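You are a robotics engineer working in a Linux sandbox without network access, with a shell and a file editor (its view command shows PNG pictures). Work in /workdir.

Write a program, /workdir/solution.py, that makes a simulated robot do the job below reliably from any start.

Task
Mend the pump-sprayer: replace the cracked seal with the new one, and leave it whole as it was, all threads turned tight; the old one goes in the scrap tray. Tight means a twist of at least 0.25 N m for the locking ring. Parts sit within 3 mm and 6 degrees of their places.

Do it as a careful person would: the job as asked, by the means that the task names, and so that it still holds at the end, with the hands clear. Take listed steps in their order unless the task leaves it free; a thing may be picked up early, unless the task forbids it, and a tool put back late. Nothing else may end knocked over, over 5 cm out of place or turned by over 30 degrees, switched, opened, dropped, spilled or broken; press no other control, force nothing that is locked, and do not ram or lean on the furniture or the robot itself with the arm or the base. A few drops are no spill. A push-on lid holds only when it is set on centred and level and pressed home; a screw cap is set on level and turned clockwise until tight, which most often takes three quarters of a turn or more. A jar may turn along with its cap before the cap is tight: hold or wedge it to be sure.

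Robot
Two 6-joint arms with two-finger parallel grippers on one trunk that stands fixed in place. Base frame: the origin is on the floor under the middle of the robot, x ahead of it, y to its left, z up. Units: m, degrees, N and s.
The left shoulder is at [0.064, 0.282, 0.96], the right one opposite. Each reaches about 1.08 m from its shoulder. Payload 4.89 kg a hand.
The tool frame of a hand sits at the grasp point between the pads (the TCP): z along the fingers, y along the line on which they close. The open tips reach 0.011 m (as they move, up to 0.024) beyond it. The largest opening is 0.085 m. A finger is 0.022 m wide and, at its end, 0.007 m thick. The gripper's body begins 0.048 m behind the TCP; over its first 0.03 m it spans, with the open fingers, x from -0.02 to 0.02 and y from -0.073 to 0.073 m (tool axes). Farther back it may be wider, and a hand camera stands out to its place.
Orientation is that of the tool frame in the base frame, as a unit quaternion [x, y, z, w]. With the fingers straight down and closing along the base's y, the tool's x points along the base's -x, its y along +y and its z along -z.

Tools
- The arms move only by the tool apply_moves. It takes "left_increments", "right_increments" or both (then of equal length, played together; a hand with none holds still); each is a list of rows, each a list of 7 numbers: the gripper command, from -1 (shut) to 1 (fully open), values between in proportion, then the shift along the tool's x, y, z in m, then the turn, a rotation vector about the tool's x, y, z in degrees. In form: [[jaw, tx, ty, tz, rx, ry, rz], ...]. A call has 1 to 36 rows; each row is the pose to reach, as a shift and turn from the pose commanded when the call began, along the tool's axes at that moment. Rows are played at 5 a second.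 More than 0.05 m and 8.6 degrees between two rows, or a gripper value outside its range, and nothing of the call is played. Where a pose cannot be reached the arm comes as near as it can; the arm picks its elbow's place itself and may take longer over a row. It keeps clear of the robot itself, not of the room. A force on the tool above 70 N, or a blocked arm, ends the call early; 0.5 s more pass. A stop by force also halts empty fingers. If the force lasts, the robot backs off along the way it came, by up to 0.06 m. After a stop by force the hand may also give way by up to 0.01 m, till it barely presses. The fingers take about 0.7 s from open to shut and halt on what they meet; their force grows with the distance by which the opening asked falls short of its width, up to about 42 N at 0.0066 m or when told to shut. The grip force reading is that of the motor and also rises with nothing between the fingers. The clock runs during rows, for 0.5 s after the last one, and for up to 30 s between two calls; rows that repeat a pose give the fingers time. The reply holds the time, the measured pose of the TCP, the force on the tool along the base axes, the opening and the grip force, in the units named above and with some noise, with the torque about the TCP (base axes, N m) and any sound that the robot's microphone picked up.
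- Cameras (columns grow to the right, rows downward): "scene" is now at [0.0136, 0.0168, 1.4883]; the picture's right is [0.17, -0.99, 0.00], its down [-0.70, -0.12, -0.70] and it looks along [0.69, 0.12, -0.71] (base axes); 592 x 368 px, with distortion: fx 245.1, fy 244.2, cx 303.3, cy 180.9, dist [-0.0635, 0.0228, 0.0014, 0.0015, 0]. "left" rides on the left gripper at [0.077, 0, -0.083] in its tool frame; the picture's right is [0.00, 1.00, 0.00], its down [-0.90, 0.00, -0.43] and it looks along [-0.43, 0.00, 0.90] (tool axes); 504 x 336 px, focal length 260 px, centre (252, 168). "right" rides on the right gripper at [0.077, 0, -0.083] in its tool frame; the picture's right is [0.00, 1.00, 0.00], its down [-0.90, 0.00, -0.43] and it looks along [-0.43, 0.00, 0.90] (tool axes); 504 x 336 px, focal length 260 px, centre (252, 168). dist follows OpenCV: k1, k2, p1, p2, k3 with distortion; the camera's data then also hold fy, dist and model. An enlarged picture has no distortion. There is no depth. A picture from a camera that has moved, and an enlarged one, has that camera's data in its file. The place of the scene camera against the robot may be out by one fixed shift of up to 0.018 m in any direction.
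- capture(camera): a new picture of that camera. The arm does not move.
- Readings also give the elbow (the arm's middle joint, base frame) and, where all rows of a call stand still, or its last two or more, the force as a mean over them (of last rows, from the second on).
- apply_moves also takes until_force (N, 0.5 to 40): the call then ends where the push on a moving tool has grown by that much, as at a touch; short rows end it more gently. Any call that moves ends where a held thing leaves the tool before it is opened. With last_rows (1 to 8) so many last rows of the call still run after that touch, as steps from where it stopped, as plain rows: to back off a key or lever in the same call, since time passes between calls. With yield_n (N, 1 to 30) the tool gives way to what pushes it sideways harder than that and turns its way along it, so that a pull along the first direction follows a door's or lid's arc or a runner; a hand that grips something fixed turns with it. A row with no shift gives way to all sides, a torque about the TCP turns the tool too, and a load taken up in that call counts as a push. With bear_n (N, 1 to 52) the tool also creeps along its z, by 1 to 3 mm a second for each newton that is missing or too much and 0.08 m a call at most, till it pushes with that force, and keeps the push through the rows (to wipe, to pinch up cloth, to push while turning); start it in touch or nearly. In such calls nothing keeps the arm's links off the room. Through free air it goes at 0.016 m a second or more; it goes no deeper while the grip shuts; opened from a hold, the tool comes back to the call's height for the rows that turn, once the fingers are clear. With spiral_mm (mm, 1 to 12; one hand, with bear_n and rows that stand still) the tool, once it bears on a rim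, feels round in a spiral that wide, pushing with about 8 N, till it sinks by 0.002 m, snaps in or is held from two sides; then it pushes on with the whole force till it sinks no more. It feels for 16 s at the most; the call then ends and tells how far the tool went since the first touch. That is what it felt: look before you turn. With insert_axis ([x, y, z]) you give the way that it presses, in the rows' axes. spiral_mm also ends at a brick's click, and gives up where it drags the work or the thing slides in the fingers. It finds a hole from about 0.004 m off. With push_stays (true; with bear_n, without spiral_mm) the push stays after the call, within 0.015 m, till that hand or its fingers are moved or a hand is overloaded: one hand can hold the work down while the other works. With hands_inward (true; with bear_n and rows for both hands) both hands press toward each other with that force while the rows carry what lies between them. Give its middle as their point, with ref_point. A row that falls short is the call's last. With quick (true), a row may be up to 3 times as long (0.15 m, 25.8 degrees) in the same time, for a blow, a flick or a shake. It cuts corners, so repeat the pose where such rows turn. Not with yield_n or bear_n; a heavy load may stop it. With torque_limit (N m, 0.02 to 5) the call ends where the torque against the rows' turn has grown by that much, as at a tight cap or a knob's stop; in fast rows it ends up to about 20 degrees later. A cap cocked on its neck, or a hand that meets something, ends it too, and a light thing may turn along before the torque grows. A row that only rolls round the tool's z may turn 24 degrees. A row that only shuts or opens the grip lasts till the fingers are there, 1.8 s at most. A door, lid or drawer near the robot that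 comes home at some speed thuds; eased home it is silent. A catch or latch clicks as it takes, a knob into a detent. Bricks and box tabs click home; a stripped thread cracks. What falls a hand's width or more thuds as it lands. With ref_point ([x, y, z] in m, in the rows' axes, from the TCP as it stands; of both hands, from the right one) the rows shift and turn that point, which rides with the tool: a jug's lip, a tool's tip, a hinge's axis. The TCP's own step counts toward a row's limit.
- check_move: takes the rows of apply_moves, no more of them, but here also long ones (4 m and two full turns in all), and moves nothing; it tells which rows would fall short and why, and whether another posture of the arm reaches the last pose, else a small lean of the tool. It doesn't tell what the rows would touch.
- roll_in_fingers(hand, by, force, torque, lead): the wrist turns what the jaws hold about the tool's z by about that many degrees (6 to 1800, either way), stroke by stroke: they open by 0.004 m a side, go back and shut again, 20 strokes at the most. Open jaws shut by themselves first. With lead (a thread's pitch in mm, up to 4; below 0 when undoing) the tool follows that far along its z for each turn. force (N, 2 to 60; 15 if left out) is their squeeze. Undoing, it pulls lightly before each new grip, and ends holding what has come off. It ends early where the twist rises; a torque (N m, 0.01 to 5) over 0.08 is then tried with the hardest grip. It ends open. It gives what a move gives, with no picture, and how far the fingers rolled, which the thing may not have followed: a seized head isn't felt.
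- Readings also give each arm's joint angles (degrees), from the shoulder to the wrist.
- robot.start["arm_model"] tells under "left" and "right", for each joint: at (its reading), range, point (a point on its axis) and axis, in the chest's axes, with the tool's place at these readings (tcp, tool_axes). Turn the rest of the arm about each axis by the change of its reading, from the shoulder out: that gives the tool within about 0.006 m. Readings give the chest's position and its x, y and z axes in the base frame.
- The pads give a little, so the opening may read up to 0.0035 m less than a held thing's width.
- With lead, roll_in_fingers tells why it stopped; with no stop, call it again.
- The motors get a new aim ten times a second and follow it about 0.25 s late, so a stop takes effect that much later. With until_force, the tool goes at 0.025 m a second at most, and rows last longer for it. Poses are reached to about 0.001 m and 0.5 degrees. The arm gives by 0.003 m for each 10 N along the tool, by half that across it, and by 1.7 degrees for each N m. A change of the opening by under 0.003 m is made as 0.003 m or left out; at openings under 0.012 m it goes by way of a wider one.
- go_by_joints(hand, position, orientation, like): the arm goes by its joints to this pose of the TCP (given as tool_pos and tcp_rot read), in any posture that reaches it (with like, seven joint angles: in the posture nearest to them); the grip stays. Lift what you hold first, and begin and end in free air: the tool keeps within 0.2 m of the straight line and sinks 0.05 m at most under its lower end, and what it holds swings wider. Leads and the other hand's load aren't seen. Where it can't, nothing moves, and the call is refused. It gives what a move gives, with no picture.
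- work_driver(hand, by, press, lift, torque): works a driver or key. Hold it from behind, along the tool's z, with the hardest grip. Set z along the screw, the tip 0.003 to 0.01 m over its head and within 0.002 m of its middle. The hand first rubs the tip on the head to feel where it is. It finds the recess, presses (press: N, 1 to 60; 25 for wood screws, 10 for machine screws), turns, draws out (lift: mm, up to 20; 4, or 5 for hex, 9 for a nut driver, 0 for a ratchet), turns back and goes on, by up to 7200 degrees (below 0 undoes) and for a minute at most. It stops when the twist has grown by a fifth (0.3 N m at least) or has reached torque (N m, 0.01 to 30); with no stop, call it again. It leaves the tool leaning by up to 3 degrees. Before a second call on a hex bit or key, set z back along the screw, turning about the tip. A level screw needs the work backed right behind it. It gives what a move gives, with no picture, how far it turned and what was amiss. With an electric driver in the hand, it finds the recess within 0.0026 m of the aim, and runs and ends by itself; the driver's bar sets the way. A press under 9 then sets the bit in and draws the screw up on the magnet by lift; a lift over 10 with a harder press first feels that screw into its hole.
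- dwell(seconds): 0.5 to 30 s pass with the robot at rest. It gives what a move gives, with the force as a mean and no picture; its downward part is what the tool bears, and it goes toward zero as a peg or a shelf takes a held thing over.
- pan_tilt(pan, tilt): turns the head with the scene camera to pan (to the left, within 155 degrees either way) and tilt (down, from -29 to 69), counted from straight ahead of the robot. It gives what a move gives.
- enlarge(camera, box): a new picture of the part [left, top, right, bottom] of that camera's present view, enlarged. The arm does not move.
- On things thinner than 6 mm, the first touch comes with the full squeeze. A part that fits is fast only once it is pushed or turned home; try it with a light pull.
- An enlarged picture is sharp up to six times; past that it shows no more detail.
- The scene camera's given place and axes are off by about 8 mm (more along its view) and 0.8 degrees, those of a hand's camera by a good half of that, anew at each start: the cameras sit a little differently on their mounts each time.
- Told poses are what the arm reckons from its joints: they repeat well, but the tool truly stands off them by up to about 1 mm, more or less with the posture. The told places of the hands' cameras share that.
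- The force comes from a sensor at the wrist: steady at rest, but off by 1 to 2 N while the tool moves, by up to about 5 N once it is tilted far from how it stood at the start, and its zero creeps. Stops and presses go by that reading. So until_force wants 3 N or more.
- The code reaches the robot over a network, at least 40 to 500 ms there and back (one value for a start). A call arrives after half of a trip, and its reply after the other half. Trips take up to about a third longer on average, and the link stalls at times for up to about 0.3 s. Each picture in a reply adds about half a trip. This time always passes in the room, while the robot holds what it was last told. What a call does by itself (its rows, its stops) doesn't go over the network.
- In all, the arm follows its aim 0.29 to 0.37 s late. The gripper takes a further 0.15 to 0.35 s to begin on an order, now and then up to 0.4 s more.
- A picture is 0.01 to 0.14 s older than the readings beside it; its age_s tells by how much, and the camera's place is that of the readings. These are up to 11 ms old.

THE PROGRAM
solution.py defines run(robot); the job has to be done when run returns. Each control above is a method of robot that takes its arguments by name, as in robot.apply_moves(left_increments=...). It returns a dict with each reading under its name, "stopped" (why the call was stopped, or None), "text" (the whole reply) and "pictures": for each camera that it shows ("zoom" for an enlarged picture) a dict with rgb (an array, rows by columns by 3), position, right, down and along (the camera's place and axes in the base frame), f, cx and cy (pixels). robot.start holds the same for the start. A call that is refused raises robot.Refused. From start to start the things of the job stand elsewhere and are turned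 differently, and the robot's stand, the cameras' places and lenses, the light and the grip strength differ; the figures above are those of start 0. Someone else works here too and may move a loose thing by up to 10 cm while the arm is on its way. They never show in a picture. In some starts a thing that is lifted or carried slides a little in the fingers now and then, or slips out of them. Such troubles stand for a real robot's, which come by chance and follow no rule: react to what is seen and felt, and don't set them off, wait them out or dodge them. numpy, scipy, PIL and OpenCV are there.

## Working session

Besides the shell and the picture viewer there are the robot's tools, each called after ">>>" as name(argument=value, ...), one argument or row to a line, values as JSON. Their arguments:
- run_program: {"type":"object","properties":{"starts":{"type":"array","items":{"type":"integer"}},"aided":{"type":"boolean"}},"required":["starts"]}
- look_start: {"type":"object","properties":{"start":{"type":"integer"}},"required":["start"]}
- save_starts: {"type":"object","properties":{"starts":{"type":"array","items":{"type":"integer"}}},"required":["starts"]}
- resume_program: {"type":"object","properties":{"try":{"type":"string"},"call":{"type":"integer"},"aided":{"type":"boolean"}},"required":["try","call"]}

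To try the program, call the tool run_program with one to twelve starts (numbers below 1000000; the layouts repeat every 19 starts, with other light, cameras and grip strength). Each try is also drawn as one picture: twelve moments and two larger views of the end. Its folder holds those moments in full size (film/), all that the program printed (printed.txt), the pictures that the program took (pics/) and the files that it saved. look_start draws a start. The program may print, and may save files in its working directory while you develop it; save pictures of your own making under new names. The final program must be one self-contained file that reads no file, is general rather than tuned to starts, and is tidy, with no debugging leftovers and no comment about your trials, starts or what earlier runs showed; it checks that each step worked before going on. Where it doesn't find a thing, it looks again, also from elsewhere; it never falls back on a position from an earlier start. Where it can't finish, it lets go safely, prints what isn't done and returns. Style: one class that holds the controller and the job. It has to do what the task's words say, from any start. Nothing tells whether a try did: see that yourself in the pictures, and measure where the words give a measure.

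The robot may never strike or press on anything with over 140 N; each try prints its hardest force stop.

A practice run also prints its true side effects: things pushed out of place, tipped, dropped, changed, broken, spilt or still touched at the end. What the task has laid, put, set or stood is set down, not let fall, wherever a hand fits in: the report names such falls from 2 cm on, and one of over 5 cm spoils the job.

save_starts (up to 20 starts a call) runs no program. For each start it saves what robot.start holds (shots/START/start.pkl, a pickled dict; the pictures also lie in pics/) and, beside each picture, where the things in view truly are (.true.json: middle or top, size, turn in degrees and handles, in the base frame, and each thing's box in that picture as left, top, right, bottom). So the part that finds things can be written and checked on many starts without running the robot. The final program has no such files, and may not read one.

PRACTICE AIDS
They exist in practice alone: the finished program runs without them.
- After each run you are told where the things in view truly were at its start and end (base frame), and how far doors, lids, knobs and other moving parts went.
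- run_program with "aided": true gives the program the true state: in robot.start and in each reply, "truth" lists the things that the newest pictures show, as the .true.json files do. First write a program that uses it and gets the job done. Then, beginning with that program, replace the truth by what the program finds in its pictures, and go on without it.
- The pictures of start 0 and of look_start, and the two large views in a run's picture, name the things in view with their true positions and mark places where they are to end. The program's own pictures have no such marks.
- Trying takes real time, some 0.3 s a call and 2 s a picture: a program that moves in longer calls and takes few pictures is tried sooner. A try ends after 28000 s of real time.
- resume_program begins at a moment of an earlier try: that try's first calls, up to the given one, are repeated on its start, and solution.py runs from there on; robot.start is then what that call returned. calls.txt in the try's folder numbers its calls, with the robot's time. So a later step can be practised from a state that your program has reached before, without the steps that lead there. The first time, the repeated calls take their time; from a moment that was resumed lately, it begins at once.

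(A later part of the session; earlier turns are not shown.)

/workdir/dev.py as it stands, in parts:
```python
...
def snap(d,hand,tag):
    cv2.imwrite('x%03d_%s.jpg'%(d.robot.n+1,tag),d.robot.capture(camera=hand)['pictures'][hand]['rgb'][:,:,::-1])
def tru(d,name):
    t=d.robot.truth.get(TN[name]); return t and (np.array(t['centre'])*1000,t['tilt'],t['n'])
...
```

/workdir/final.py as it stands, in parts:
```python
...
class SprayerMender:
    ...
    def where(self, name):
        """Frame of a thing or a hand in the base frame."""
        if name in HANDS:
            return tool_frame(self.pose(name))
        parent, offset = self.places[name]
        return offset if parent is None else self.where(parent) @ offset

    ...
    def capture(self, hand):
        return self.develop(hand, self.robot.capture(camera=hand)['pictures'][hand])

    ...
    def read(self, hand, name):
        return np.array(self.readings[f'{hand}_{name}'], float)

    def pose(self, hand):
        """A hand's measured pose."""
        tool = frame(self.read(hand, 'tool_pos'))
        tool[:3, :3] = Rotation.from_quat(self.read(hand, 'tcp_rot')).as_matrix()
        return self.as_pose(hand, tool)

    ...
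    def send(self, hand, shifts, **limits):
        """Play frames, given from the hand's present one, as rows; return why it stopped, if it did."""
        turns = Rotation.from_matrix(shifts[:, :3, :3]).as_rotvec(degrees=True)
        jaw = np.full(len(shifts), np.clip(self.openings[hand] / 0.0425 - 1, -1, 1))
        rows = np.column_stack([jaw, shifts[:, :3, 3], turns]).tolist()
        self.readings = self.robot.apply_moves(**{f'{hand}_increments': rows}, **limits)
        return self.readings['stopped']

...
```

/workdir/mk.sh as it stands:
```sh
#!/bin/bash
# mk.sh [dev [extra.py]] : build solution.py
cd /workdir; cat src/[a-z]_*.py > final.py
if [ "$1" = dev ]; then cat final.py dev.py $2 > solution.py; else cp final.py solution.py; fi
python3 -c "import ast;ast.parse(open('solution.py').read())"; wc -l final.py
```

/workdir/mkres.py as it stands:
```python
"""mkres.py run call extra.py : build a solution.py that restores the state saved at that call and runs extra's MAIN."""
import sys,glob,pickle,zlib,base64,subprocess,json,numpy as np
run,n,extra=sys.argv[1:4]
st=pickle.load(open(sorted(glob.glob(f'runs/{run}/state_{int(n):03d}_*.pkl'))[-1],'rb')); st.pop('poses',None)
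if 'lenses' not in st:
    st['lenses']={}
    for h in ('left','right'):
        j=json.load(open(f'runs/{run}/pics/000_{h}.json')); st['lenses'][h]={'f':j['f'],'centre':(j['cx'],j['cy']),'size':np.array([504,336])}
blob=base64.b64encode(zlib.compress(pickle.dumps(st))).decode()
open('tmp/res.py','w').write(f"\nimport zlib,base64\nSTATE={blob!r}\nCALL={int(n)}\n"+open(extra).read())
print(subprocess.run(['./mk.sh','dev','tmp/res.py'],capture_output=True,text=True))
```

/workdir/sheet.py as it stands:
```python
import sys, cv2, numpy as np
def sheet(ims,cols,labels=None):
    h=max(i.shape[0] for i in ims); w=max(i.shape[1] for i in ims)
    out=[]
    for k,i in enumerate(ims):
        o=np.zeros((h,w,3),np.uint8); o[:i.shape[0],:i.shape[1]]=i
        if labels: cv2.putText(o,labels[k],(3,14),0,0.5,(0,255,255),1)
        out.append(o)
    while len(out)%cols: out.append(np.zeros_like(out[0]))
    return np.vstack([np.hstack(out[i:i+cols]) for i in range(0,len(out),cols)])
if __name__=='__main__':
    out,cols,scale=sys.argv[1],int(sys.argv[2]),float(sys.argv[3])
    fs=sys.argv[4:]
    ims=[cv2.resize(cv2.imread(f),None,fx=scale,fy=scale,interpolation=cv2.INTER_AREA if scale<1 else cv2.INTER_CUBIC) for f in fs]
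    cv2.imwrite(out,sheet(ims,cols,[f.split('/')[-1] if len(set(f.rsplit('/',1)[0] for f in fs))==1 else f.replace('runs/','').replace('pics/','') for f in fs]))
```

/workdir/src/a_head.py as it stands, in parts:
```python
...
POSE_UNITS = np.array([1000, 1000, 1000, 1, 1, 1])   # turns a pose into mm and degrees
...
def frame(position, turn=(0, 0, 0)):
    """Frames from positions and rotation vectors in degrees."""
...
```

>>> run_program(
  starts=[413,414,415,417,418,419,420,422,426,427,428,429],
)

```text
start 413: the program ran to its end; ended at 837 s after 320 calls; force stops 0; side effects: none; picture: runs/061_start413/film.png
truly, at the start (base frame, m): pump sprayer tank middle [0.575, -0.014, 0.985], turned -99.0 degrees; new seal middle [0.444, -0.168, 0.917], turned 112.0 degrees; pump barrel middle [0.576, -0.01, 1.036], turned -98.0 degrees; pump plunger middle [0.576, -0.01, 1.069], turned -99.0 degrees; locking ring middle [0.576, -0.01, 1.061], turned -99.0 degrees; scrap top [0.454, 0.216, 0.914], turned -106.0 degrees; scrap tray middle [0.454, 0.216, 0.922], turned -106.0 degrees; parts block middle [0.633, 0.23, 0.935], turned -90.0 degrees
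truly, at the end (base frame, m): pump sprayer tank middle [0.579, -0.015, 0.985], turned -101.0 degrees; pump barrel middle [0.58, -0.011, 1.036], turned -178.0 degrees; pump plunger middle [0.58, -0.011, 1.069], turned -95.0 degrees; locking ring middle [0.58, -0.012, 1.061], turned -33.0 degrees; cracked seal middle [0.453, 0.221, 0.921], turned -97.0 degrees; scrap top [0.456, 0.216, 0.914], turned -107.0 degrees; scrap tray middle [0.456, 0.216, 0.922], turned -107.0 degrees
truly, parts that move: sink unit cupboard door turns from 0 (shut) to 94 (open) degrees: 0 at the start, 0 to 0 on the way, 0 at the end
Trying again: the left hand fell short of its aim.
Trying again: the left hand fell short of its aim.
The sprayer has its new seal and is whole again; the old seal is in the tray.

start 414: the program ran to its end; ended at 774 s after 315 calls; force stops 0; side effects: none; picture: runs/061_start414/film.png
truly, at the start (base frame, m): pump sprayer tank middle [0.691, 0.024, 0.985], turned 10.0 degrees; new seal middle [0.703, -0.077, 0.917], turned 143.0 degrees; pump barrel middle [0.687, 0.023, 1.036], turned 10.0 degrees; pump plunger middle [0.687, 0.023, 1.069], turned 10.0 degrees; locking ring middle [0.687, 0.023, 1.061], turned 10.0 degrees; scrap top [0.448, 0.046, 0.914], turned -44.0 degrees; scrap tray middle [0.448, 0.046, 0.922], turned -44.0 degrees; parts block middle [0.568, 0.186, 0.935], turned -45.0 degrees
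truly, at the end (base frame, m): pump sprayer tank middle [0.69, 0.025, 0.985], turned 10.0 degrees; pump barrel middle [0.686, 0.024, 1.036], turned -66.0 degrees; pump plunger middle [0.686, 0.023, 1.069], turned 10.0 degrees; locking ring middle [0.687, 0.024, 1.061], turned 107.0 degrees; cracked seal middle [0.448, 0.044, 0.921], turned -89.0 degrees; scrap top [0.442, 0.047, 0.914], turned -44.0 degrees
truly, parts that move: sink unit cupboard door turns from 0 (shut) to 94 (open) degrees: 0 at the start, 0 to 0 on the way, 0 at the end
The sprayer has its new seal and is whole again; the old seal is in the tray.

start 415: the program ran to its end; ended at 879 s after 292 calls; force stops 0; side effects: none; picture: runs/061_start415/film.png
truly, at the start (base frame, m): pump sprayer tank middle [0.401, -0.058, 0.985], turned -53.0 degrees; new seal middle [0.298, -0.131, 0.917], turned 95.0 degrees; pump barrel middle [0.399, -0.055, 1.036], turned -53.0 degrees; pump plunger middle [0.399, -0.055, 1.069], turned -53.0 degrees; locking ring middle [0.399, -0.055, 1.061], turned -53.0 degrees; scrap top [0.296, 0.169, 0.914], turned -100.0 degrees; parts block middle [0.483, 0.18, 0.935], turned -90.0 degrees; scrap tray middle [0.296, 0.169, 0.922], turned -100.0 degrees; leaflet middle [0.699, -0.102, 1.043], turned -82.0 degrees
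truly, at the end (base frame, m): pump sprayer tank middle [0.402, -0.057, 0.985], turned -53.0 degrees; pump barrel middle [0.4, -0.054, 1.036], turned -8.0 degrees; pump plunger middle [0.401, -0.053, 1.069], turned -67.0 degrees; locking ring middle [0.4, -0.054, 1.061], turned 65.0 degrees; cracked seal middle [0.293, 0.164, 0.921], turned -22.0 degrees; scrap top [0.296, 0.169, 0.914], turned -100.0 degrees
truly, parts that move: sink unit cupboard door turns from 0 (shut) to 94 (open) degrees: 0 at the start, 0 to 0 on the way, 0 at the end
The sprayer has its new seal and is whole again; the old seal is in the tray.

start 417: the program ran to its end; ended at 1236 s after 442 calls; force stops 0; side effects: none; picture: runs/061_start417/film.png
truly, at the start (base frame, m): pump sprayer tank middle [0.669, -0.018, 0.985], turned -79.0 degrees; new seal middle [0.53, -0.143, 0.917], turned 132.0 degrees; pump barrel middle [0.668, -0.014, 1.036], turned -79.0 degrees; pump plunger middle [0.668, -0.014, 1.069], turned -79.0 degrees; locking ring middle [0.668, -0.014, 1.061], turned -79.0 degrees; scrap top [0.358, 0.098, 0.914], turned -20.0 degrees; parts block middle [0.462, 0.221, 0.935], turned -45.0 degrees; scrap tray middle [0.358, 0.098, 0.922], turned -20.0 degrees
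truly, at the end (base frame, m): pump sprayer tank middle [0.638, -0.009, 0.985], turned -75.0 degrees; new seal middle [0.564, -0.131, 0.917], turned 106.0 degrees; pump barrel middle [0.482, 0.243, 0.967], turned -129.0 degrees; pump plunger middle [0.443, 0.202, 0.964], turned -76.0 degrees; locking ring middle [0.505, 0.019, 0.925], turned 30.0 degrees; cracked seal middle [0.358, 0.093, 0.921], turned -92.0 degrees; scrap top [0.357, 0.1, 0.914], turned -20.0 degrees; parts block middle [0.462, 0.221, 0.935], turned -45.0 degrees
truly, parts that move: sink unit cupboard door turns from 0 (shut) to 94 (open) degrees: 0 at the start, 0 to 0 on the way, 0 at the end
Trying again: the left hand was stopped: stopped in row 10 (left hand): the held thing left the tool; the commanded pose is now the measured one.
Trying again: the new seal does not sit right.
Trying again: the new seal does not sit right.
Trying again: the new seal is no longer in the hand.
Trying again: the new seal does not go into its place.
Trying again: the new seal does not go into its place.
Stopped: the new seal does not go into its place. Not done: new seal to the tank, barrel to the tank, ring to the tank, plunger to the tank.

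start 418: the program ran to its end; ended at 831 s after 319 calls; force stops 0; side effects: none; picture: runs/061_start418/film.png
truly, at the start (base frame, m): pump sprayer tank middle [0.627, 0.055, 0.985], turned -60.0 degrees; new seal middle [0.535, 0.038, 0.917], turned 116.0 degrees; pump barrel middle [0.625, 0.058, 1.036], turned -60.0 degrees; pump plunger middle [0.625, 0.058, 1.069], turned -60.0 degrees; locking ring middle [0.625, 0.058, 1.061], turned -60.0 degrees; scrap top [0.411, 0.131, 0.914], turned -67.0 degrees; scrap tray middle [0.411, 0.131, 0.922], turned -67.0 degrees; parts block middle [0.497, 0.257, 0.935], turned -45.0 degrees
truly, at the end (base frame, m): pump sprayer tank middle [0.627, 0.057, 0.985], turned -61.0 degrees; pump barrel middle [0.626, 0.06, 1.036], turned -23.0 degrees; pump plunger middle [0.626, 0.06, 1.069], turned -61.0 degrees; locking ring middle [0.626, 0.06, 1.061], turned -144.0 degrees; cracked seal middle [0.406, 0.132, 0.921], turned -51.0 degrees; scrap top [0.412, 0.13, 0.914], turned -67.0 degrees; parts block middle [0.497, 0.257, 0.935], turned -45.0 degrees
truly, parts that move: sink unit cupboard door turns from 0 (shut) to 94 (open) degrees: 0 at the start, 0 to 0 on the way, 0 at the end
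The sprayer has its new seal and is whole again; the old seal is in the tray.

start 419: the program ran to its end; ended at 833 s after 318 calls; force stops 0; side effects: none; picture: runs/061_start419/film.png
truly, at the start (base frame, m): pump sprayer tank middle [0.679, -0.061, 0.985], turned -70.0 degrees; new seal middle [0.557, -0.116, 0.917], turned 121.0 degrees; pump barrel middle [0.678, -0.057, 1.036], turned -70.0 degrees; pump plunger middle [0.678, -0.057, 1.069], turned -70.0 degrees; locking ring middle [0.678, -0.057, 1.061], turned -70.0 degrees; scrap top [0.434, 0.041, 0.914], turned -69.0 degrees; scrap tray middle [0.434, 0.041, 0.922], turned -69.0 degrees; parts block middle [0.532, 0.151, 0.935], turned -45.0 degrees
truly, at the end (base frame, m): pump sprayer tank middle [0.68, -0.06, 0.985], turned -71.0 degrees; pump barrel middle [0.679, -0.057, 1.036], turned -119.0 degrees; pump plunger middle [0.679, -0.057, 1.069], turned -68.0 degrees; locking ring middle [0.679, -0.056, 1.061], turned 25.0 degrees; cracked seal middle [0.434, 0.038, 0.921], turned -67.0 degrees; scrap top [0.435, 0.04, 0.914], turned -69.0 degrees
truly, parts that move: sink unit cupboard door turns from 0 (shut) to 94 (open) degrees: 0 at the start, 0 to 0 on the way, 0 at the end
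The sprayer has its new seal and is whole again; the old seal is in the tray.

start 420: the program ran to its end; ended at 879 s after 324 calls; force stops 0; side effects: none; picture: runs/061_start420/film.png
truly, at the start (base frame, m): pump sprayer tank middle [0.659, 0.006, 0.985], turned 0.0 degrees; new seal middle [0.568, -0.039, 0.917], turned 171.0 degrees; pump barrel middle [0.655, 0.006, 1.036], turned 0.0 degrees; pump plunger middle [0.655, 0.006, 1.069], turned 0.0 degrees; locking ring middle [0.655, 0.006, 1.061], turned 0.0 degrees; scrap top [0.41, 0.115, 0.914], turned -56.0 degrees; parts block middle [0.497, 0.257, 0.935], turned -45.0 degrees; scrap tray middle [0.41, 0.115, 0.922], turned -56.0 degrees
truly, at the end (base frame, m): pump sprayer tank middle [0.66, 0.003, 0.985], turned -1.0 degrees; pump barrel middle [0.657, 0.003, 1.036], turned -30.0 degrees; pump plunger middle [0.657, 0.003, 1.069], turned 0.0 degrees; locking ring middle [0.656, 0.003, 1.061], turned 52.0 degrees; cracked seal middle [0.414, 0.11, 0.921], turned -70.0 degrees; scrap top [0.409, 0.115, 0.914], turned -57.0 degrees; parts block middle [0.497, 0.257, 0.935], turned -45.0 degrees
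truly, parts that move: sink unit cupboard door turns from 0 (shut) to 94 (open) degrees: 0 at the start, 0 to 0 on the way, 0 at the end
The sprayer has its new seal and is whole again; the old seal is in the tray.

start 422: the program ran to its end; ended at 590 s after 188 calls; force stops 0; side effects: none; picture: runs/061_start422/film.png
truly, at the start (base frame, m): pump sprayer tank middle [0.731, -0.029, 0.985], turned -24.0 degrees; new seal middle [0.703, -0.101, 0.917], turned 157.0 degrees; pump barrel middle [0.728, -0.028, 1.036], turned -24.0 degrees; pump plunger middle [0.728, -0.028, 1.069], turned -24.0 degrees; locking ring middle [0.728, -0.028, 1.061], turned -24.0 degrees; scrap top [0.506, -0.071, 0.914], turned -48.0 degrees; scrap tray middle [0.506, -0.071, 0.922], turned -48.0 degrees; parts block middle [0.532, 0.151, 0.935], turned -45.0 degrees
truly, at the end (base frame, m): pump sprayer tank middle [0.701, 0.035, 0.985], turned -58.0 degrees; new seal middle [0.703, -0.101, 0.917], turned 157.0 degrees; pump barrel middle [0.699, 0.038, 1.036], turned -58.0 degrees; pump plunger middle [0.747, 0.098, 0.959], turned -45.0 degrees; locking ring middle [0.699, 0.038, 1.061], turned -58.0 degrees; scrap top [0.506, -0.071, 0.914], turned -48.0 degrees
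Trying again: the right hand fell short of its aim.
Trying again: the tank could not be gripped.
Trying again: the tank could not be gripped.
Trying again: the tank could not be gripped.
Stopped: the sprayer could not be moved. Not done: plunger to the block, ring to the counter, barrel to the block, old seal to the tray, new seal to the tank, barrel to the tank, ring to the tank, plunger to the tank.

start 426: the program ran to its end; ended at 764 s after 314 calls; force stops 0; side effects: none; picture: runs/061_start426/film.png
truly, at the start (base frame, m): pump sprayer tank middle [0.602, 0.027, 0.985], turned -43.0 degrees; new seal middle [0.59, -0.058, 0.917], turned 157.0 degrees; pump barrel middle [0.599, 0.029, 1.036], turned -43.0 degrees; pump plunger middle [0.599, 0.029, 1.069], turned -43.0 degrees; locking ring middle [0.599, 0.029, 1.061], turned -43.0 degrees; scrap top [0.405, 0.014, 0.914], turned -44.0 degrees; parts block middle [0.426, 0.257, 0.935], turned -45.0 degrees; scrap tray middle [0.405, 0.014, 0.922], turned -44.0 degrees
truly, at the end (base frame, m): pump sprayer tank middle [0.603, 0.027, 0.985], turned -43.0 degrees; pump barrel middle [0.601, 0.029, 1.036], turned -72.0 degrees; pump plunger middle [0.6, 0.029, 1.069], turned -43.0 degrees; locking ring middle [0.6, 0.029, 1.061], turned 23.0 degrees; cracked seal middle [0.409, 0.011, 0.921], turned -44.0 degrees; scrap top [0.404, 0.014, 0.914], turned -44.0 degrees; parts block middle [0.426, 0.257, 0.935], turned -45.0 degrees
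truly, parts that move: sink unit cupboard door turns from 0 (shut) to 94 (open) degrees: 0 at the start, 0 to 0 on the way, 0 at the end
The sprayer has its new seal and is whole again; the old seal is in the tray.

start 427: the program ran to its end; ended at 897 s after 320 calls; force stops 0; side effects: none; picture: runs/061_start427/film.png
truly, at the start (base frame, m): pump sprayer tank middle [0.691, -0.178, 0.985], turned -30.0 degrees; new seal middle [0.615, -0.136, 0.917], turned 128.0 degrees; pump barrel middle [0.688, -0.176, 1.036], turned -30.0 degrees; pump plunger middle [0.688, -0.176, 1.069], turned -30.0 degrees; locking ring middle [0.688, -0.176, 1.061], turned -30.0 degrees; scrap top [0.451, 0.02, 0.914], turned -47.0 degrees; scrap tray middle [0.451, 0.02, 0.922], turned -47.0 degrees; parts block middle [0.497, 0.186, 0.935], turned -45.0 degrees
truly, at the end (base frame, m): pump sprayer tank middle [0.692, -0.178, 0.985], turned -31.0 degrees; pump barrel middle [0.689, -0.176, 1.036], turned -91.0 degrees; pump plunger middle [0.689, -0.177, 1.069], turned -32.0 degrees; locking ring middle [0.688, -0.176, 1.061], turned 65.0 degrees; cracked seal middle [0.453, 0.017, 0.921], turned -48.0 degrees; scrap top [0.453, 0.019, 0.914], turned -47.0 degrees
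truly, parts that move: sink unit cupboard door turns from 0 (shut) to 94 (open) degrees: 0 at the start, 0 to 0 on the way, 0 at the end
The sprayer has its new seal and is whole again; the old seal is in the tray.

start 428: the program ran to its end; ended at 833 s after 331 calls; force stops 0; side effects: none; picture: runs/061_start428/film.png
truly, at the start (base frame, m): pump sprayer tank middle [0.689, 0.033, 0.985], turned -41.0 degrees; new seal middle [0.624, -0.146, 0.917], turned 137.0 degrees; pump barrel middle [0.686, 0.035, 1.036], turned -41.0 degrees; pump plunger middle [0.686, 0.035, 1.069], turned -41.0 degrees; locking ring middle [0.686, 0.035, 1.061], turned -41.0 degrees; scrap top [0.466, -0.027, 0.914], turned -65.0 degrees; parts block middle [0.497, 0.186, 0.935], turned -45.0 degrees; leaflet middle [0.815, 0.204, 1.043], turned -42.0 degrees; scrap tray middle [0.466, -0.027, 0.922], turned -65.0 degrees
truly, at the end (base frame, m): pump sprayer tank middle [0.689, 0.032, 0.985], turned -41.0 degrees; pump barrel middle [0.686, 0.034, 1.036], turned -87.0 degrees; pump plunger middle [0.686, 0.034, 1.069], turned 65.0 degrees; locking ring middle [0.686, 0.034, 1.061], turned 56.0 degrees; cracked seal middle [0.467, -0.031, 0.921], turned -82.0 degrees; scrap top [0.463, -0.026, 0.914], turned -65.0 degrees
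truly, parts that move: sink unit cupboard door turns from 0 (shut) to 94 (open) degrees: 0 at the start, 0 to 0 on the way, 0 at the end
The sprayer has its new seal and is whole again; the old seal is in the tray.

start 429: the program ran to its end; ended at 842 s after 322 calls; force stops 0; side effects: none; picture: runs/061_start429/film.png
truly, at the start (base frame, m): pump sprayer tank middle [0.514, 0.126, 0.985], turned -48.0 degrees; new seal middle [0.501, 0.038, 0.917], turned 121.0 degrees; pump barrel middle [0.512, 0.128, 1.036], turned -48.0 degrees; pump plunger middle [0.512, 0.128, 1.069], turned -48.0 degrees; locking ring middle [0.512, 0.128, 1.061], turned -48.0 degrees; scrap top [0.332, 0.101, 0.914], turned -26.0 degrees; parts block middle [0.426, 0.257, 0.935], turned -45.0 degrees; scrap tray middle [0.332, 0.101, 0.922], turned -26.0 degrees; leaflet middle [0.725, 0.263, 1.043], turned -36.0 degrees
truly, at the end (base frame, m): pump sprayer tank middle [0.514, 0.126, 0.985], turned -50.0 degrees; pump barrel middle [0.512, 0.129, 1.036], turned -105.0 degrees; pump plunger middle [0.512, 0.129, 1.069], turned -47.0 degrees; locking ring middle [0.511, 0.129, 1.061], turned 33.0 degrees; cracked seal middle [0.332, 0.101, 0.921], turned -84.0 degrees; scrap top [0.332, 0.101, 0.914], turned -27.0 degrees; parts block middle [0.426, 0.257, 0.935], turned -45.0 degrees
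truly, parts that move: sink unit cupboard door turns from 0 (shut) to 94 (open) degrees: 0 at the start, 0 to 0 on the way, 0 at the end
The sprayer has its new seal and is whole again; the old seal is in the tray.
```

```bash
cd /workdir && awk '$1>=44 && $1<=100' runs/061_start422/log.txt | cut -c1-200 | head -70
```

```text
  45  143.7    guarded right stop short [ 0.4  0.2 28.8] z 1110.7 F [ 0.9 -0.8  1.4]
  45  143.7    > release right tank None
  46  145.7     grip right 0.078 -> 0.0784 N 0.2 F [-0.3 -0.3  0.1]
  47  147.7    RAISE shift_tank RuntimeError('the right hand fell short of its aim')
  47  147.7   > find tank
  47  147.7    travel right [ 360. -420. 1300.  180.    0.    0.]
  48  152.0    travel left [ 608.8  131.5 1269.8  152.3    0.     0. ]
  50  155.8    travel left [ 608.8  131.5 1269.8   77.3    0.     0. ]
  52  159.3    > detect tank
  52  159.3     measure tank on None: ok e0.63 c0.83 at [700.3  36.5 910.3] lean 0.0 moved [-2.5  0.9  0.5]  p0.65  
  52  159.3    travel left [ 360.  420. 1300.  180.    0.    0.]
  53  166.9   > shift_tank
  53  166.9    > grasp right tank
  53  166.9     travel right [ 697.7   35.6 1151.1  198.6   10.     0. ]
  55  171.9     measure tank on None: FAIL e0.39 c-1.00 at [700.3  36.5 910.3] lean 0.0 moved [0. 0. 0.]  p-1.00  
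  55  171.9     > find tank
  55  171.9      travel right [ 360. -420. 1300.  180.    0.    0.]
  56  177.3      travel left [ 591.9  101.4 1269.8  149.1    0.     0. ]
  58  181.1      travel left [ 591.9  101.4 1269.8   74.1    0.     0. ]
  60  184.6      > detect tank
  60  184.6       measure tank on None: ok e0.63 c0.80 at [699.5  38.  910.3] lean 0.0 moved [-1.  -0.   0.5]  p0.61  
  60  184.6      travel left [ 360.  420. 1300.  180.    0.    0.]
  61  192.4     travel right [ 696.8   37.2 1151.1  196.9   10.     0. ]
  63  197.3     measure tank on None: FAIL e0.46 c-1.00 at [699.5  38.  910.3] lean 0.0 moved [0. 0. 0.]  p-1.00  
  63  197.3     > find tank
  63  197.3      travel right [ 360. -420. 1300.  180.    0.    0.]
  64  202.7      travel left [ 592.3  102.1 1269.8  149.1    0.     0. ]
  66  206.5      travel left [ 592.3  102.1 1269.8   74.1    0.     0. ]
  68  210.0      > detect tank
  68  210.0       measure tank on None: ok e0.63 c0.80 at [699.5  38.  910.5] lean 0.0 moved [-6.6  5.7  0.7]  p0.61  
  68  210.0      travel left [ 360.  420. 1300.  180.    0.    0.]
  69  217.6     travel right [ 696.8   37.2 1151.2  197.    10.    -0. ]
  71  222.5     measure tank on None: FAIL e0.46 c-1.00 at [699.5  38.  910.5] lean 0.0 moved [0. 0. 0.]  p-1.00  
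  71  222.5     > find tank
  71  222.5      travel right [ 360. -420. 1300.  180.    0.    0.]
  72  227.8      travel left [ 592.3  102.  1269.8  149.1    0.     0. ]
  74  231.6      travel left [ 592.3  102.  1269.8   74.1    0.     0. ]
  76  235.1      > detect tank
  76  235.1       measure tank on None: ok e0.64 c0.80 at [699.2  38.2 910.9] lean 0.0 moved [-1.1  0.2  1.1]  p0.60  
  76  235.1      travel left [ 360.  420. 1300.  180.    0.    0.]
  77  242.9     travel right [ 696.5   37.4 1151.6  197.    10.    -0. ]
  79  247.7     measure tank on None: FAIL e0.45 c-1.00 at [699.2  38.2 910.9] lean 0.0 moved [0. 0. 0.]  p-1.00  
  79  247.7     > find tank
  79  247.7      travel right [ 360. -420. 1300.  180.    0.    0.]
  80  253.0      travel left [ 592.3  102.1 1269.8  149.1    0.     0. ]
  82  256.8      travel left [ 592.3  102.1 1269.8   74.1    0.     0. ]
  84  260.3      > detect tank
  84  260.3       measure tank on None: ok e0.63 c0.80 at [699.4  37.8 910.3] lean 0.0 moved [-4.8  3.4  0.5]  p0.62  
  84  260.3      travel left [ 360.  420. 1300.  180.    0.    0.]
  85  268.1     travel right [ 696.7   37.  1151.1  197.    10.    -0. ]
  87  272.9     measure tank on None: FAIL e0.47 c-1.00 at [699.4  37.8 910.3] lean 0.0 moved [0. 0. 0.]  p-1.00  
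  87  272.9     > find tank
  87  272.9      travel right [ 360. -420. 1300.  180.    0.    0.]
  88  278.3      travel left [ 592.2  101.9 1269.8  149.1    0.     0. ]
  90  282.0      travel left [ 592.2  101.9 1269.8   74.1    0.     0. ]
  92  285.6      > detect tank
  92  285.6       measure tank on None: ok e0.63 c0.80 at [699.4  37.9 910.3] lean 0.0 moved [-4.5  7.   0.5]  p0.60  
  92  285.6      travel left [ 360.  420. 1300.  180.    0.    0.]
  93  294.9     RAISE grasp RuntimeError('the tank could not be gripped')
  93  294.9    RAISE shift_tank RuntimeError('the tank could not be gripped')
  93  294.9   > find tank
  93  294.9    travel left [ 592.2  102.  1269.8  149.1    0.     0. ]
  95  298.6    travel left [ 592.2  102.  1269.8   74.1    0.     0. ]
  97  302.2    > detect tank
  97  302.2     measure tank on None: ok e0.62 c0.80 at [699.1  38.1 910.6] lean 0.0 moved [-1.3  0.7  0.8]  p0.61  
  97  302.2    travel left [ 360.  420. 1300.  180.    0.    0.]
  98  310.0   > shift_tank
  98  310.0    > grasp right tank
  98  310.0     travel right [ 696.5   37.3 1151.3  197.    10.     0. ]
 100  315.0     measure tank on None: FAIL e0.46 c-1.00 at [699.1  38.1 910.6] lean 0.0 moved [0. 0. 0.]  p-1.00  
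```

View /workdir/runs/061_start422/film.png

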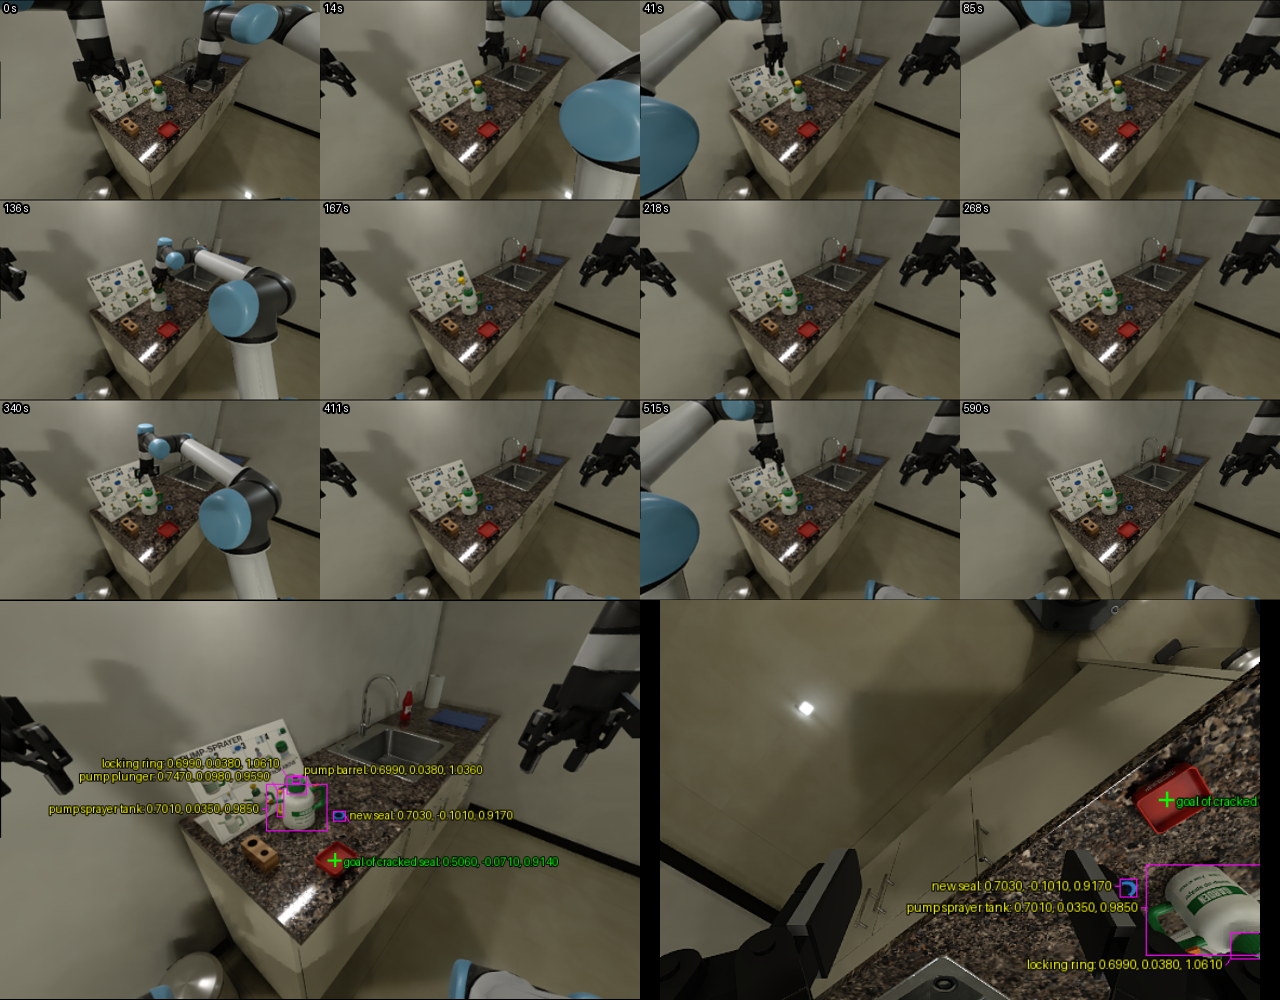

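```bash
cd /workdir && awk '$1>=30 && $1<=47' runs/061_start422/log.txt | cut -c1-200 | tail -22; python3 sheet.py tmp/s.png 3 0.85 runs/061_start422/m0{39,52,55,60}_tank*.jpg runs/061_start422/film/05_167s.png runs/061_start422/film/06_218s.png; ls runs/061_start422/m0[3-6]* | tr '\n' ' '
```

```text
  33  102.6   > calibrate right
  33  102.6    = True counter 909.8 {'left': array([-5.5,  0.4, -1.8]), 'right': array([-0.5, -0.5,  2.2])}
  33  102.6   measure tank on None: ok e0.79 c0.89 at [728.3 -27.8 911. ] lean 0.0 moved [ 0.2 -0.1 -0.6]  p0.72  
  33  102.6   measure block on None: ok e0.81 c0.96 at [532.4 149.5 909.1] lean 0.0 moved [-0.2 -0.  -1.3]   
  33  102.6   measure tray on None: ok e0.87 c0.97 at [506.3 -71.7 908.8] lean 0.0 moved [-0.1 -0.1 -0.9]   
  33  102.6   measure new seal on None: ok e0.81 c0.94 at [ 702.7 -101.2  911.3] lean 0.0 moved [-0.  -0.2 -0. ]   
  33  102.6  > make_room
  33  102.6   > shift_tank
  33  102.6    travel left [ 360.  420. 1300.  180.    0.    0.]
  34  120.6    > grasp right tank
  34  120.6     travel right [ 726.6  -30.  1151.7  232.3   10.     0. ]
  36  125.4     measure tank on None: ok e0.74 c0.94 at [728.5 -27.4 910.2] lean 0.0 moved [ 0.2  0.4 -0.7]  p0.87  
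  38  131.5     guarded right free short [ 0.3 -0.3 -0.4] z 1080.6 F [1.  0.  0.1]
  39  131.5     measure tank on None: ok e0.67 c0.92 at [728.2 -28.  911.2] lean 0.0 moved [-0.3 -0.6  0.9]  p0.88  
  41  136.2     grip right 0.0 -> 0.0552 N 38.5 F [1.4 0.1 0.6]
  43  140.5       !! apply_moves ['stopped in row 8 (right hand): the held thing left the tool; the commanded pose is now the measured one']
  45  143.7    guarded right stop short [ 0.4  0.2 28.8] z 1110.7 F [ 0.9 -0.8  1.4]
  45  143.7    > release right tank None
  46  145.7     grip right 0.078 -> 0.0784 N 0.2 F [-0.3 -0.3  0.1]
  47  147.7    RAISE shift_tank RuntimeError('the right hand fell short of its aim')
  47  147.7   > find tank
  47  147.7    travel right [ 360. -420. 1300.  180.    0.    0.]
runs/061_start422/m033_block.jpg runs/061_start422/m033_newseal.jpg runs/061_start422/m033_tank.jpg runs/061_start422/m033_tray.jpg runs/061_start422/m036_tank.jpg runs/061_start422/m039_tank.jpg runs/061_start422/m052_tank.jpg runs/061_start422/m055_tank_FAIL.jpg runs/061_start422/m060_tank.jpg runs/061_start422/m063_tank_FAIL.jpg runs/061_start422/m068_tank.jpg 
```

View /workdir/tmp/s.png

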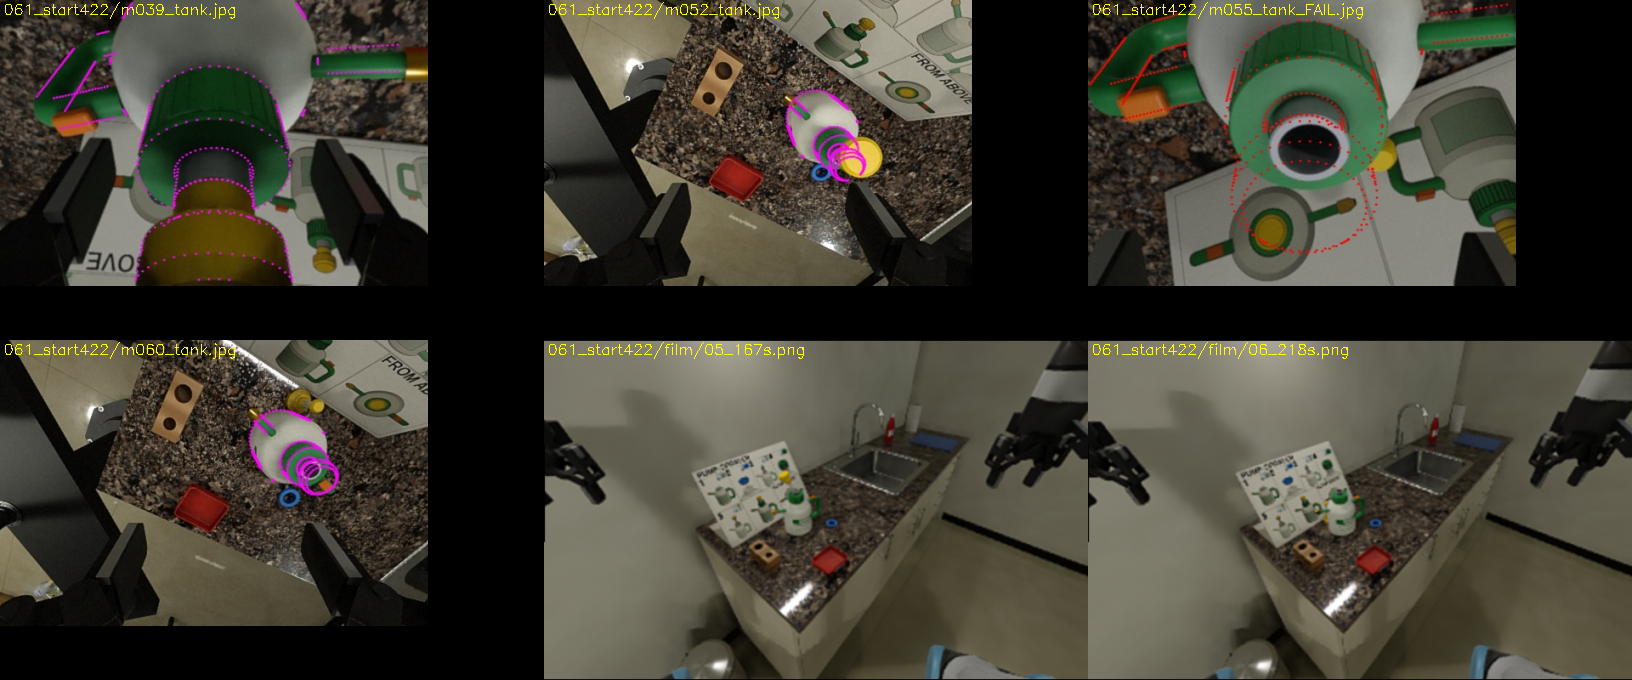

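```bash
cd /workdir && sed -n 40,49p runs/061_start422/calls.txt | cut -c1-260
```

```text
40 133.5 s apply_moves
41 136.2 s apply_moves
42 138.3 s apply_moves
43 140.5 s apply_moves
44 142.5 s apply_moves
45 143.7 s apply_moves
46 145.7 s apply_moves
47 147.7 s apply_moves
48 152.0 s apply_moves
49 155.8 s apply_moves
```

```bash
cd /workdir && cat > tmp/x1.py <<'EOF'
def MAIN(d):
    def st(t):
        d.readings=d.robot.dwell(seconds=0.5)
        snap(d,'right',t); d.robot.capture(camera='scene')
        print(t,(d.pose('right')*POSE_UNITS).round(1),'w %.1f N %.1f'%(d.read('right','gripper_width')*1000,d.read('right','finger_force')),d.read('right','contact_force'),[(n,)+tru(d,n)[:2] for n in('tank','plunger')])
    print({k:v for k,v in d.robot.start.items() if k.startswith('right_') and k[6:] in('tool_pos','gripper_width','finger_force','contact_force')})
    st('now')
EOF
python3 mkres.py 061_start422 33 tmp/x1.py | cut -c1-200
```

```text
CompletedProcess(args=['./mk.sh', 'dev', 'tmp/res.py'], returncode=0, stdout='1559 final.py\n', stderr='')
```

>>> resume_program(
  try="061_start422",
  call=42,
  aided=true,
)

```text
start 422: the program ran to its end; ended at 141 s after 4 calls; force stops 0; side effects: ps ring is still touched; picture: runs/062_start422/film.png
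truly, at the start (base frame, m): pump sprayer tank middle [0.731, -0.029, 0.985], turned -24.0 degrees; new seal middle [0.703, -0.101, 0.917], turned 157.0 degrees; pump barrel middle [0.728, -0.028, 1.036], turned -24.0 degrees; pump plunger middle [0.728, -0.028, 1.069], turned -24.0 degrees; locking ring middle [0.728, -0.028, 1.061], turned -24.0 degrees; scrap top [0.506, -0.071, 0.914], turned -48.0 degrees; scrap tray middle [0.506, -0.071, 0.922], turned -48.0 degrees; parts block middle [0.532, 0.151, 0.935], turned -45.0 degrees
truly, at the end (base frame, m): pump sprayer tank middle [0.731, -0.03, 1.007], turned -24.0 degrees; new seal middle [0.703, -0.101, 0.917], turned 157.0 degrees; pump barrel middle [0.728, -0.028, 1.058], turned -24.0 degrees; pump plunger middle [0.728, -0.028, 1.091], turned -24.0 degrees; locking ring middle [0.728, -0.028, 1.082], turned -24.0 degrees; scrap top [0.506, -0.071, 0.914], turned -48.0 degrees; leaflet middle [0.813, 0.199, 1.043], turned -45.0 degrees; scrap tray middle [0.506, -0.071, 0.922], turned -48.0 degrees; parts block middle [0.532, 0.151, 0.935], turned -45.0 degrees
{'right_tool_pos': [0.7265, -0.0306, 1.1033], 'right_contact_force': [-0.2, 0.4, -4.1], 'right_gripper_width': 0.0552, 'right_finger_force': 38.1}
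now [ 726.5  -30.6 1103.4  231.9    9.6   -0.4] w 55.2 N 37.9 [ 0.1  0.2 -4.1] [('tank', array([ 731.,  -30., 1007.]), 0), ('plunger', array([ 728.,  -28., 1091.]), 0)]
```

>>> resume_program(
  try="061_start422",
  call=43,
  aided=true,
)

```text
start 422: the program ran to its end; ended at 143 s after 4 calls; force stops 0; side effects: ps plunger is still touched; picture: runs/063_start422/film.png
truly, at the start (base frame, m): pump sprayer tank middle [0.731, -0.029, 0.985], turned -24.0 degrees; new seal middle [0.703, -0.101, 0.917], turned 157.0 degrees; pump barrel middle [0.728, -0.028, 1.036], turned -24.0 degrees; pump plunger middle [0.728, -0.028, 1.069], turned -24.0 degrees; locking ring middle [0.728, -0.028, 1.061], turned -24.0 degrees; scrap top [0.506, -0.071, 0.914], turned -48.0 degrees; scrap tray middle [0.506, -0.071, 0.922], turned -48.0 degrees; parts block middle [0.532, 0.151, 0.935], turned -45.0 degrees
truly, at the end (base frame, m): pump sprayer tank middle [0.709, 0.042, 0.989], turned -46.0 degrees; new seal middle [0.703, -0.101, 0.917], turned 157.0 degrees; pump barrel middle [0.705, 0.049, 1.04], turned -46.0 degrees; pump plunger middle [0.703, 0.052, 1.073], turned -54.0 degrees; locking ring middle [0.704, 0.051, 1.064], turned -46.0 degrees; scrap top [0.506, -0.071, 0.914], turned -48.0 degrees; leaflet middle [0.813, 0.199, 1.043], turned -45.0 degrees; parts block middle [0.532, 0.151, 0.935], turned -45.0 degrees; scrap tray middle [0.506, -0.071, 0.922], turned -48.0 degrees
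{'right_tool_pos': [0.7053, 0.0586, 1.1066], 'right_contact_force': [1.2, -0.4, 4.5], 'right_gripper_width': 0.0423, 'right_finger_force': 37.8}
now [ 706.    57.6 1106.6  200.1    9.9   -0.1] w 42.8 N 37.7 [0.8 0.2 3.1] [('tank', array([709.,  42., 989.]), 5), ('plunger', array([ 703.,   52., 1073.]), 7)]
```

```bash
cd /workdir && n=$(grep -n "transfer new seal" runs/061_start417/log.txt | head -1 | cut -d: -f1); sed -n "$n,+75p" runs/061_start417/log.txt | grep -v "travel left \[.*12[0-9][0-9]\.\|measure tank\|measure block\|measure tray\|on tank: FAIL e0.0" | cut -c1-180 | head -48; ls runs/061_start417/m*newseal* | sed 's/.*\///' | tr '\n' ' '; grep -B6 -A2 "fell short" runs/061_start413/log.txt | cut -c1-170 | head -40
```

```text
 167  452.7  > transfer new seal tank
 167  452.7   > take new seal
 167  452.7    > let_go
 167  452.7    > grasp left new seal
 167  452.7     travel left [ 530.  -142.7  981.7  219.7    0.     0. ]
 169  466.1     guarded left free short [-0.  -0.3  0.5] z 982.2 F [ 0.6 -0.6  0.1]
 170  466.1     measure new seal on None: FAIL e0.00 c-1.00 at [ 530.  -142.7  910.7] lean 0.0 moved [0. 0. 0.]   
 170  466.1     > find new seal
 174  475.5      > detect new seal
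 174  475.5       measure new seal on None: ok e0.92 c0.98 at [ 577.2 -177.6  909.3] lean 0.0 moved [0.9 0.3 0. ]   
 174  475.5      travel left [ 360.  420. 1300.  180.    0.    0.]
 175  482.3     travel left [ 577.2 -177.6  980.3  175.9    0.     0. ]
 177  495.9     guarded left free short [ 0.5  1.6 -0.4] z 979.9 F [ 0.7 -0.4  0.2]
 178  495.9     measure new seal on None: ok e1.00 c1.00 at [ 576.6 -177.8  908.4] lean 0.9 moved [-0.6 -0.1 -0.9]   
 180  501.1     guarded left free short [ 0.1  0.4 -0.2] z 935.1 F [ 0.6 -0.5  0.7]
 181  501.1     measure new seal on None: ok e1.00 c1.00 at [ 577.1 -177.9  908. ] lean 0.3 moved [ 0.5 -0.1 -0.4]   
 183  505.3     grip left 0.03 -> 0.0316 N 5.6 F [ 0.3 -0.4  2.4]
 183  505.3    lift [0.0, 0.0, 30.0]
 184  508.2    guarded left free short [-0.1  0.3 -0.4] z 965.5 F [ 0.2 -0.5 -0.3]
 185  508.2    measure new seal on left: ok e0.96 c1.00 at [ 575.5 -177.5  940. ] lean 1.6 moved [-1.5  0.   1.1]  rel [ 1.4  0.5 25.5] w 31.6 N 7.0
 185  508.2   > set_down left new seal tank
 185  508.2    travel left [ 665.9  -10.9 1108.8  176.1    1.6   -0.1]
 186  511.4       !! apply_moves ['heard: thud', 'stopped in row 10 (left hand): the held thing left the tool; the commanded pose is now the measured one']
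 186  511.4    RAISE set_down RuntimeError('the left hand was stopped: stopped in row 10 (left hand): the held thing left the tool; the commanded pose is now the measured one')
 186  511.4   > review
 198  532.5    travel left [ 360.  420. 1300.  180.    0.    0.]
 199  536.8    > detect ring
 199  536.8     measure ring on None: ok e0.94 c0.93 at [505.5  19.9 910.3] lean 0.0 moved [0.8 1.5 1. ]   
 199  536.8    > detect new seal
 199  536.8     measure new seal on None: ok e0.84 c0.90 at [ 630.7 -151.3  906.7] lean 0.0 moved [ 1.1 -1.4 -2.6]   
 199  536.8   > make_room
 199  536.8   > take new seal
 199  536.8    > let_go
 199  536.8    > grasp left new seal
 199  536.8     travel left [ 630.7 -151.3  980.3  221.8    0.    -0. ]
 201  556.6     guarded left free short [-0.4  0.6  0.1] z 980.4 F [ 1.  -0.4  0.6]
 202  556.6     measure new seal on None: ok e0.74 c0.84 at [ 632.6 -151.7  905.4] lean 0.8 moved [ 1.8 -0.5 -1.4]   
 204  561.7     guarded left free short [ 0.4 -0.9  0.7] z 936.0 F [ 1.1 -0.7  2. ]
 205  561.7     measure new seal on None: ok e0.69 c0.76 at [ 632.7 -151.5  906. ] lean 0.7 moved [0.1 0.2 0.6]   
 207  566.4     grip left 0.03 -> 0.0323 N 7.6 F [-0.3 -2.   5.6]
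 207  566.4    lift [0.0, 0.0, 30.0]
 208  569.3    guarded left free short [ 0.2  1.  -2.2] z 964.8 F [0.7 0.3 0.4]
 209  569.3    measure new seal on left: ok e0.76 c0.79 at [ 633.7 -149.9  932.2] lean 1.2 moved [ 1.1  1.  -4.9]  rel [-2.1  0.1 32.6] w 32.3 N 7.4
 209  569.3   > set_down left new seal tank
 209  569.3    travel left [ 658.9    6.8 1115.9  220.6   -1.7    0.1]
 212  573.8    measure new seal on left: ok e0.78 c0.79 at [ 656.7    5.4 1087.8] lean 3.9 moved [-2.6 -2.5  3.8]  rel [ 1.6 -0.1 28.8] w 32.3 N 7.1
 214  579.4    guarded left stop short [-0.4  0.1 11.9] z 1086.7 F [ 0.  -0.2  0.7]
 214  579.4    > release left new seal tank
m029_newseal.jpg m033_newseal.jpg m170_newseal_FAIL.jpg m174_newseal.jpg m174_newseal_FAIL.jpg m178_newseal.jpg m181_newseal.jpg m185_newseal.jpg m199_newseal.jpg m199_newseal_FAIL.jpg m202_newseal.jpg m205_newseal.jpg m209_newseal.jpg m212_newseal.jpg m217_newseal.jpg m223_newseal.jpg m245_newseal.jpg m248_newseal.jpg m252_newseal.jpg m255_newseal.jpg m260_newseal.jpg m266_newseal.jpg m291_newseal.jpg m294_newseal.jpg m298_newseal.jpg m301_newseal.jpg m308_newseal.jpg m339_newseal.jpg m348_newseal.jpg m351_newseal.jpg m355_newseal.jpg m358_newseal.jpg m365_newseal.jpg m372_newseal.jpg m379_newseal.jpg m386_newseal.jpg m410_newseal.jpg m413_newseal.jpg m420_newseal.jpg m423_newseal.jpg m430_newseal.jpg m437_newseal.jpg  144  402.9    measure tray on None: ok e0.80 c0.91 at [453.5 215.8 910.2] lean 0.0 moved [-0.2 -0.2 -0.1]   
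 145  402.9    measure old seal on left: ok e0.75 c0.87 at [478.1 221.5 939.5] lean 0.4 moved [-0.2 -0.1 -4.6]  rel [ -0.9 -15.8  33.8] w 11.9 N 6.1
 147  408.1    guarded left stop short [-0.3  0.2  6.2] z 946.8 F [ 0.8 -0.4  0.6]
 147  408.1    > release left old seal tray
 148  410.1     grip left 0.026 -> 0.0257 N 0.1 F [ 0.5 -0.5  0.4]
 148  410.1     > strip left old seal
 149  413.3      RAISE strip RuntimeError('the left hand fell short of its aim')
 149  413.3     RAISE release RuntimeError('the left hand fell short of its aim')
 149  413.3    RAISE set_down RuntimeError('the left hand fell short of its aim')
 149  413.3   > review
 149  413.3    travel left [ 536.1   22.9 1269.8  140.2    0.     0. ]
 150  418.3    RAISE review RuntimeError('the left hand fell short of its aim')
 150  418.3   > let_go
 150  418.3   > review
```

```bash
cd /workdir && cat > tmp/x1.py <<'EOF'
def MAIN(d):
    h='left'; name='new seal'; d.openings[h]=0.030
    def rel(tag):
        d.robot.capture(camera=h); t=tru(d,name); loc=(np.linalg.inv(d.where(h))@np.r_[t[0]/1000,1])[:3]*1000
        print(tag,'%.1f'%d.robot.clock,'z %.0f'%(d.pose(h)[2]*1000),loc,t[1],'w %.1f N %.1f'%(d.read(h,'gripper_width')*1000,d.read(h,'finger_force')),(d.readings['stopped'] or '')[28:60])
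    rel('s')
    for k in range(10):
        d.send(h,frame([(0,0,-0.02)])); rel(k)
        if d.read(h,'finger_force')<1: break
EOF
python3 mkres.py 061_start417 167 tmp/x1.py | cut -c1-200
```

```text
CompletedProcess(args=['./mk.sh', 'dev', 'tmp/res.py'], returncode=0, stdout='1559 final.py\n', stderr='')
```

>>> resume_program(
  try="061_start417",
  call=185,
  aided=true,
)

```text
start 417: the program ran to its end; ended at 525 s after 22 calls; force stops 0; side effects: ps seal is still touched; picture: runs/064_start417/film.png
truly, at the start (base frame, m): pump sprayer tank middle [0.669, -0.018, 0.985], turned -79.0 degrees; new seal middle [0.53, -0.143, 0.917], turned 132.0 degrees; pump barrel middle [0.668, -0.014, 1.036], turned -79.0 degrees; pump plunger middle [0.668, -0.014, 1.069], turned -79.0 degrees; locking ring middle [0.668, -0.014, 1.061], turned -79.0 degrees; scrap top [0.358, 0.098, 0.914], turned -20.0 degrees; parts block middle [0.462, 0.221, 0.935], turned -45.0 degrees; scrap tray middle [0.358, 0.098, 0.922], turned -20.0 degrees
truly, at the end (base frame, m): pump sprayer tank middle [0.641, -0.013, 0.985], turned -78.0 degrees; new seal middle [0.576, -0.177, 1.147], turned 131.0 degrees; locking ring middle [0.505, 0.019, 0.925], turned 30.0 degrees; scrap tray middle [0.357, 0.1, 0.922], turned -20.0 degrees
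truly, parts that move: sink unit cupboard door turns from 0 (shut) to 94 (open) degrees: 0 at the start, 0 to 0 on the way, 0 at the end
s 509.9 z 965 [-0.  -0.  18.2] 0 w 31.6 N 5.9 
0 511.3 z 986 [ 0.3  0.3 18.5] 0 w 32.6 N 10.0 
1 512.8 z 1005 [ 1.1 -0.  16.9] 0 w 32.0 N 6.3 
2 514.2 z 1025 [ 0.   0.2 18.3] 0 w 32.0 N 6.7 
3 515.6 z 1046 [ 0.2  0.2 18.6] 0 w 32.0 N 6.6 
4 517.0 z 1065 [ 1.1  0.8 18. ] 0 w 32.0 N 6.3 
5 518.5 z 1085 [ 1.2  0.7 18.2] 0 w 32.0 N 6.4 
6 520.0 z 1105 [ 1.2  0.7 18.4] 0 w 32.0 N 6.9 
7 521.4 z 1125 [ 1.   0.8 17.6] 0 w 32.0 N 6.1 
8 522.8 z 1145 [ 1.2  0.7 18.3] 0 w 32.0 N 6.6 
9 524.2 z 1166 [ 1.5  1.2 19.2] 0 w 32.0 N 6.3
```

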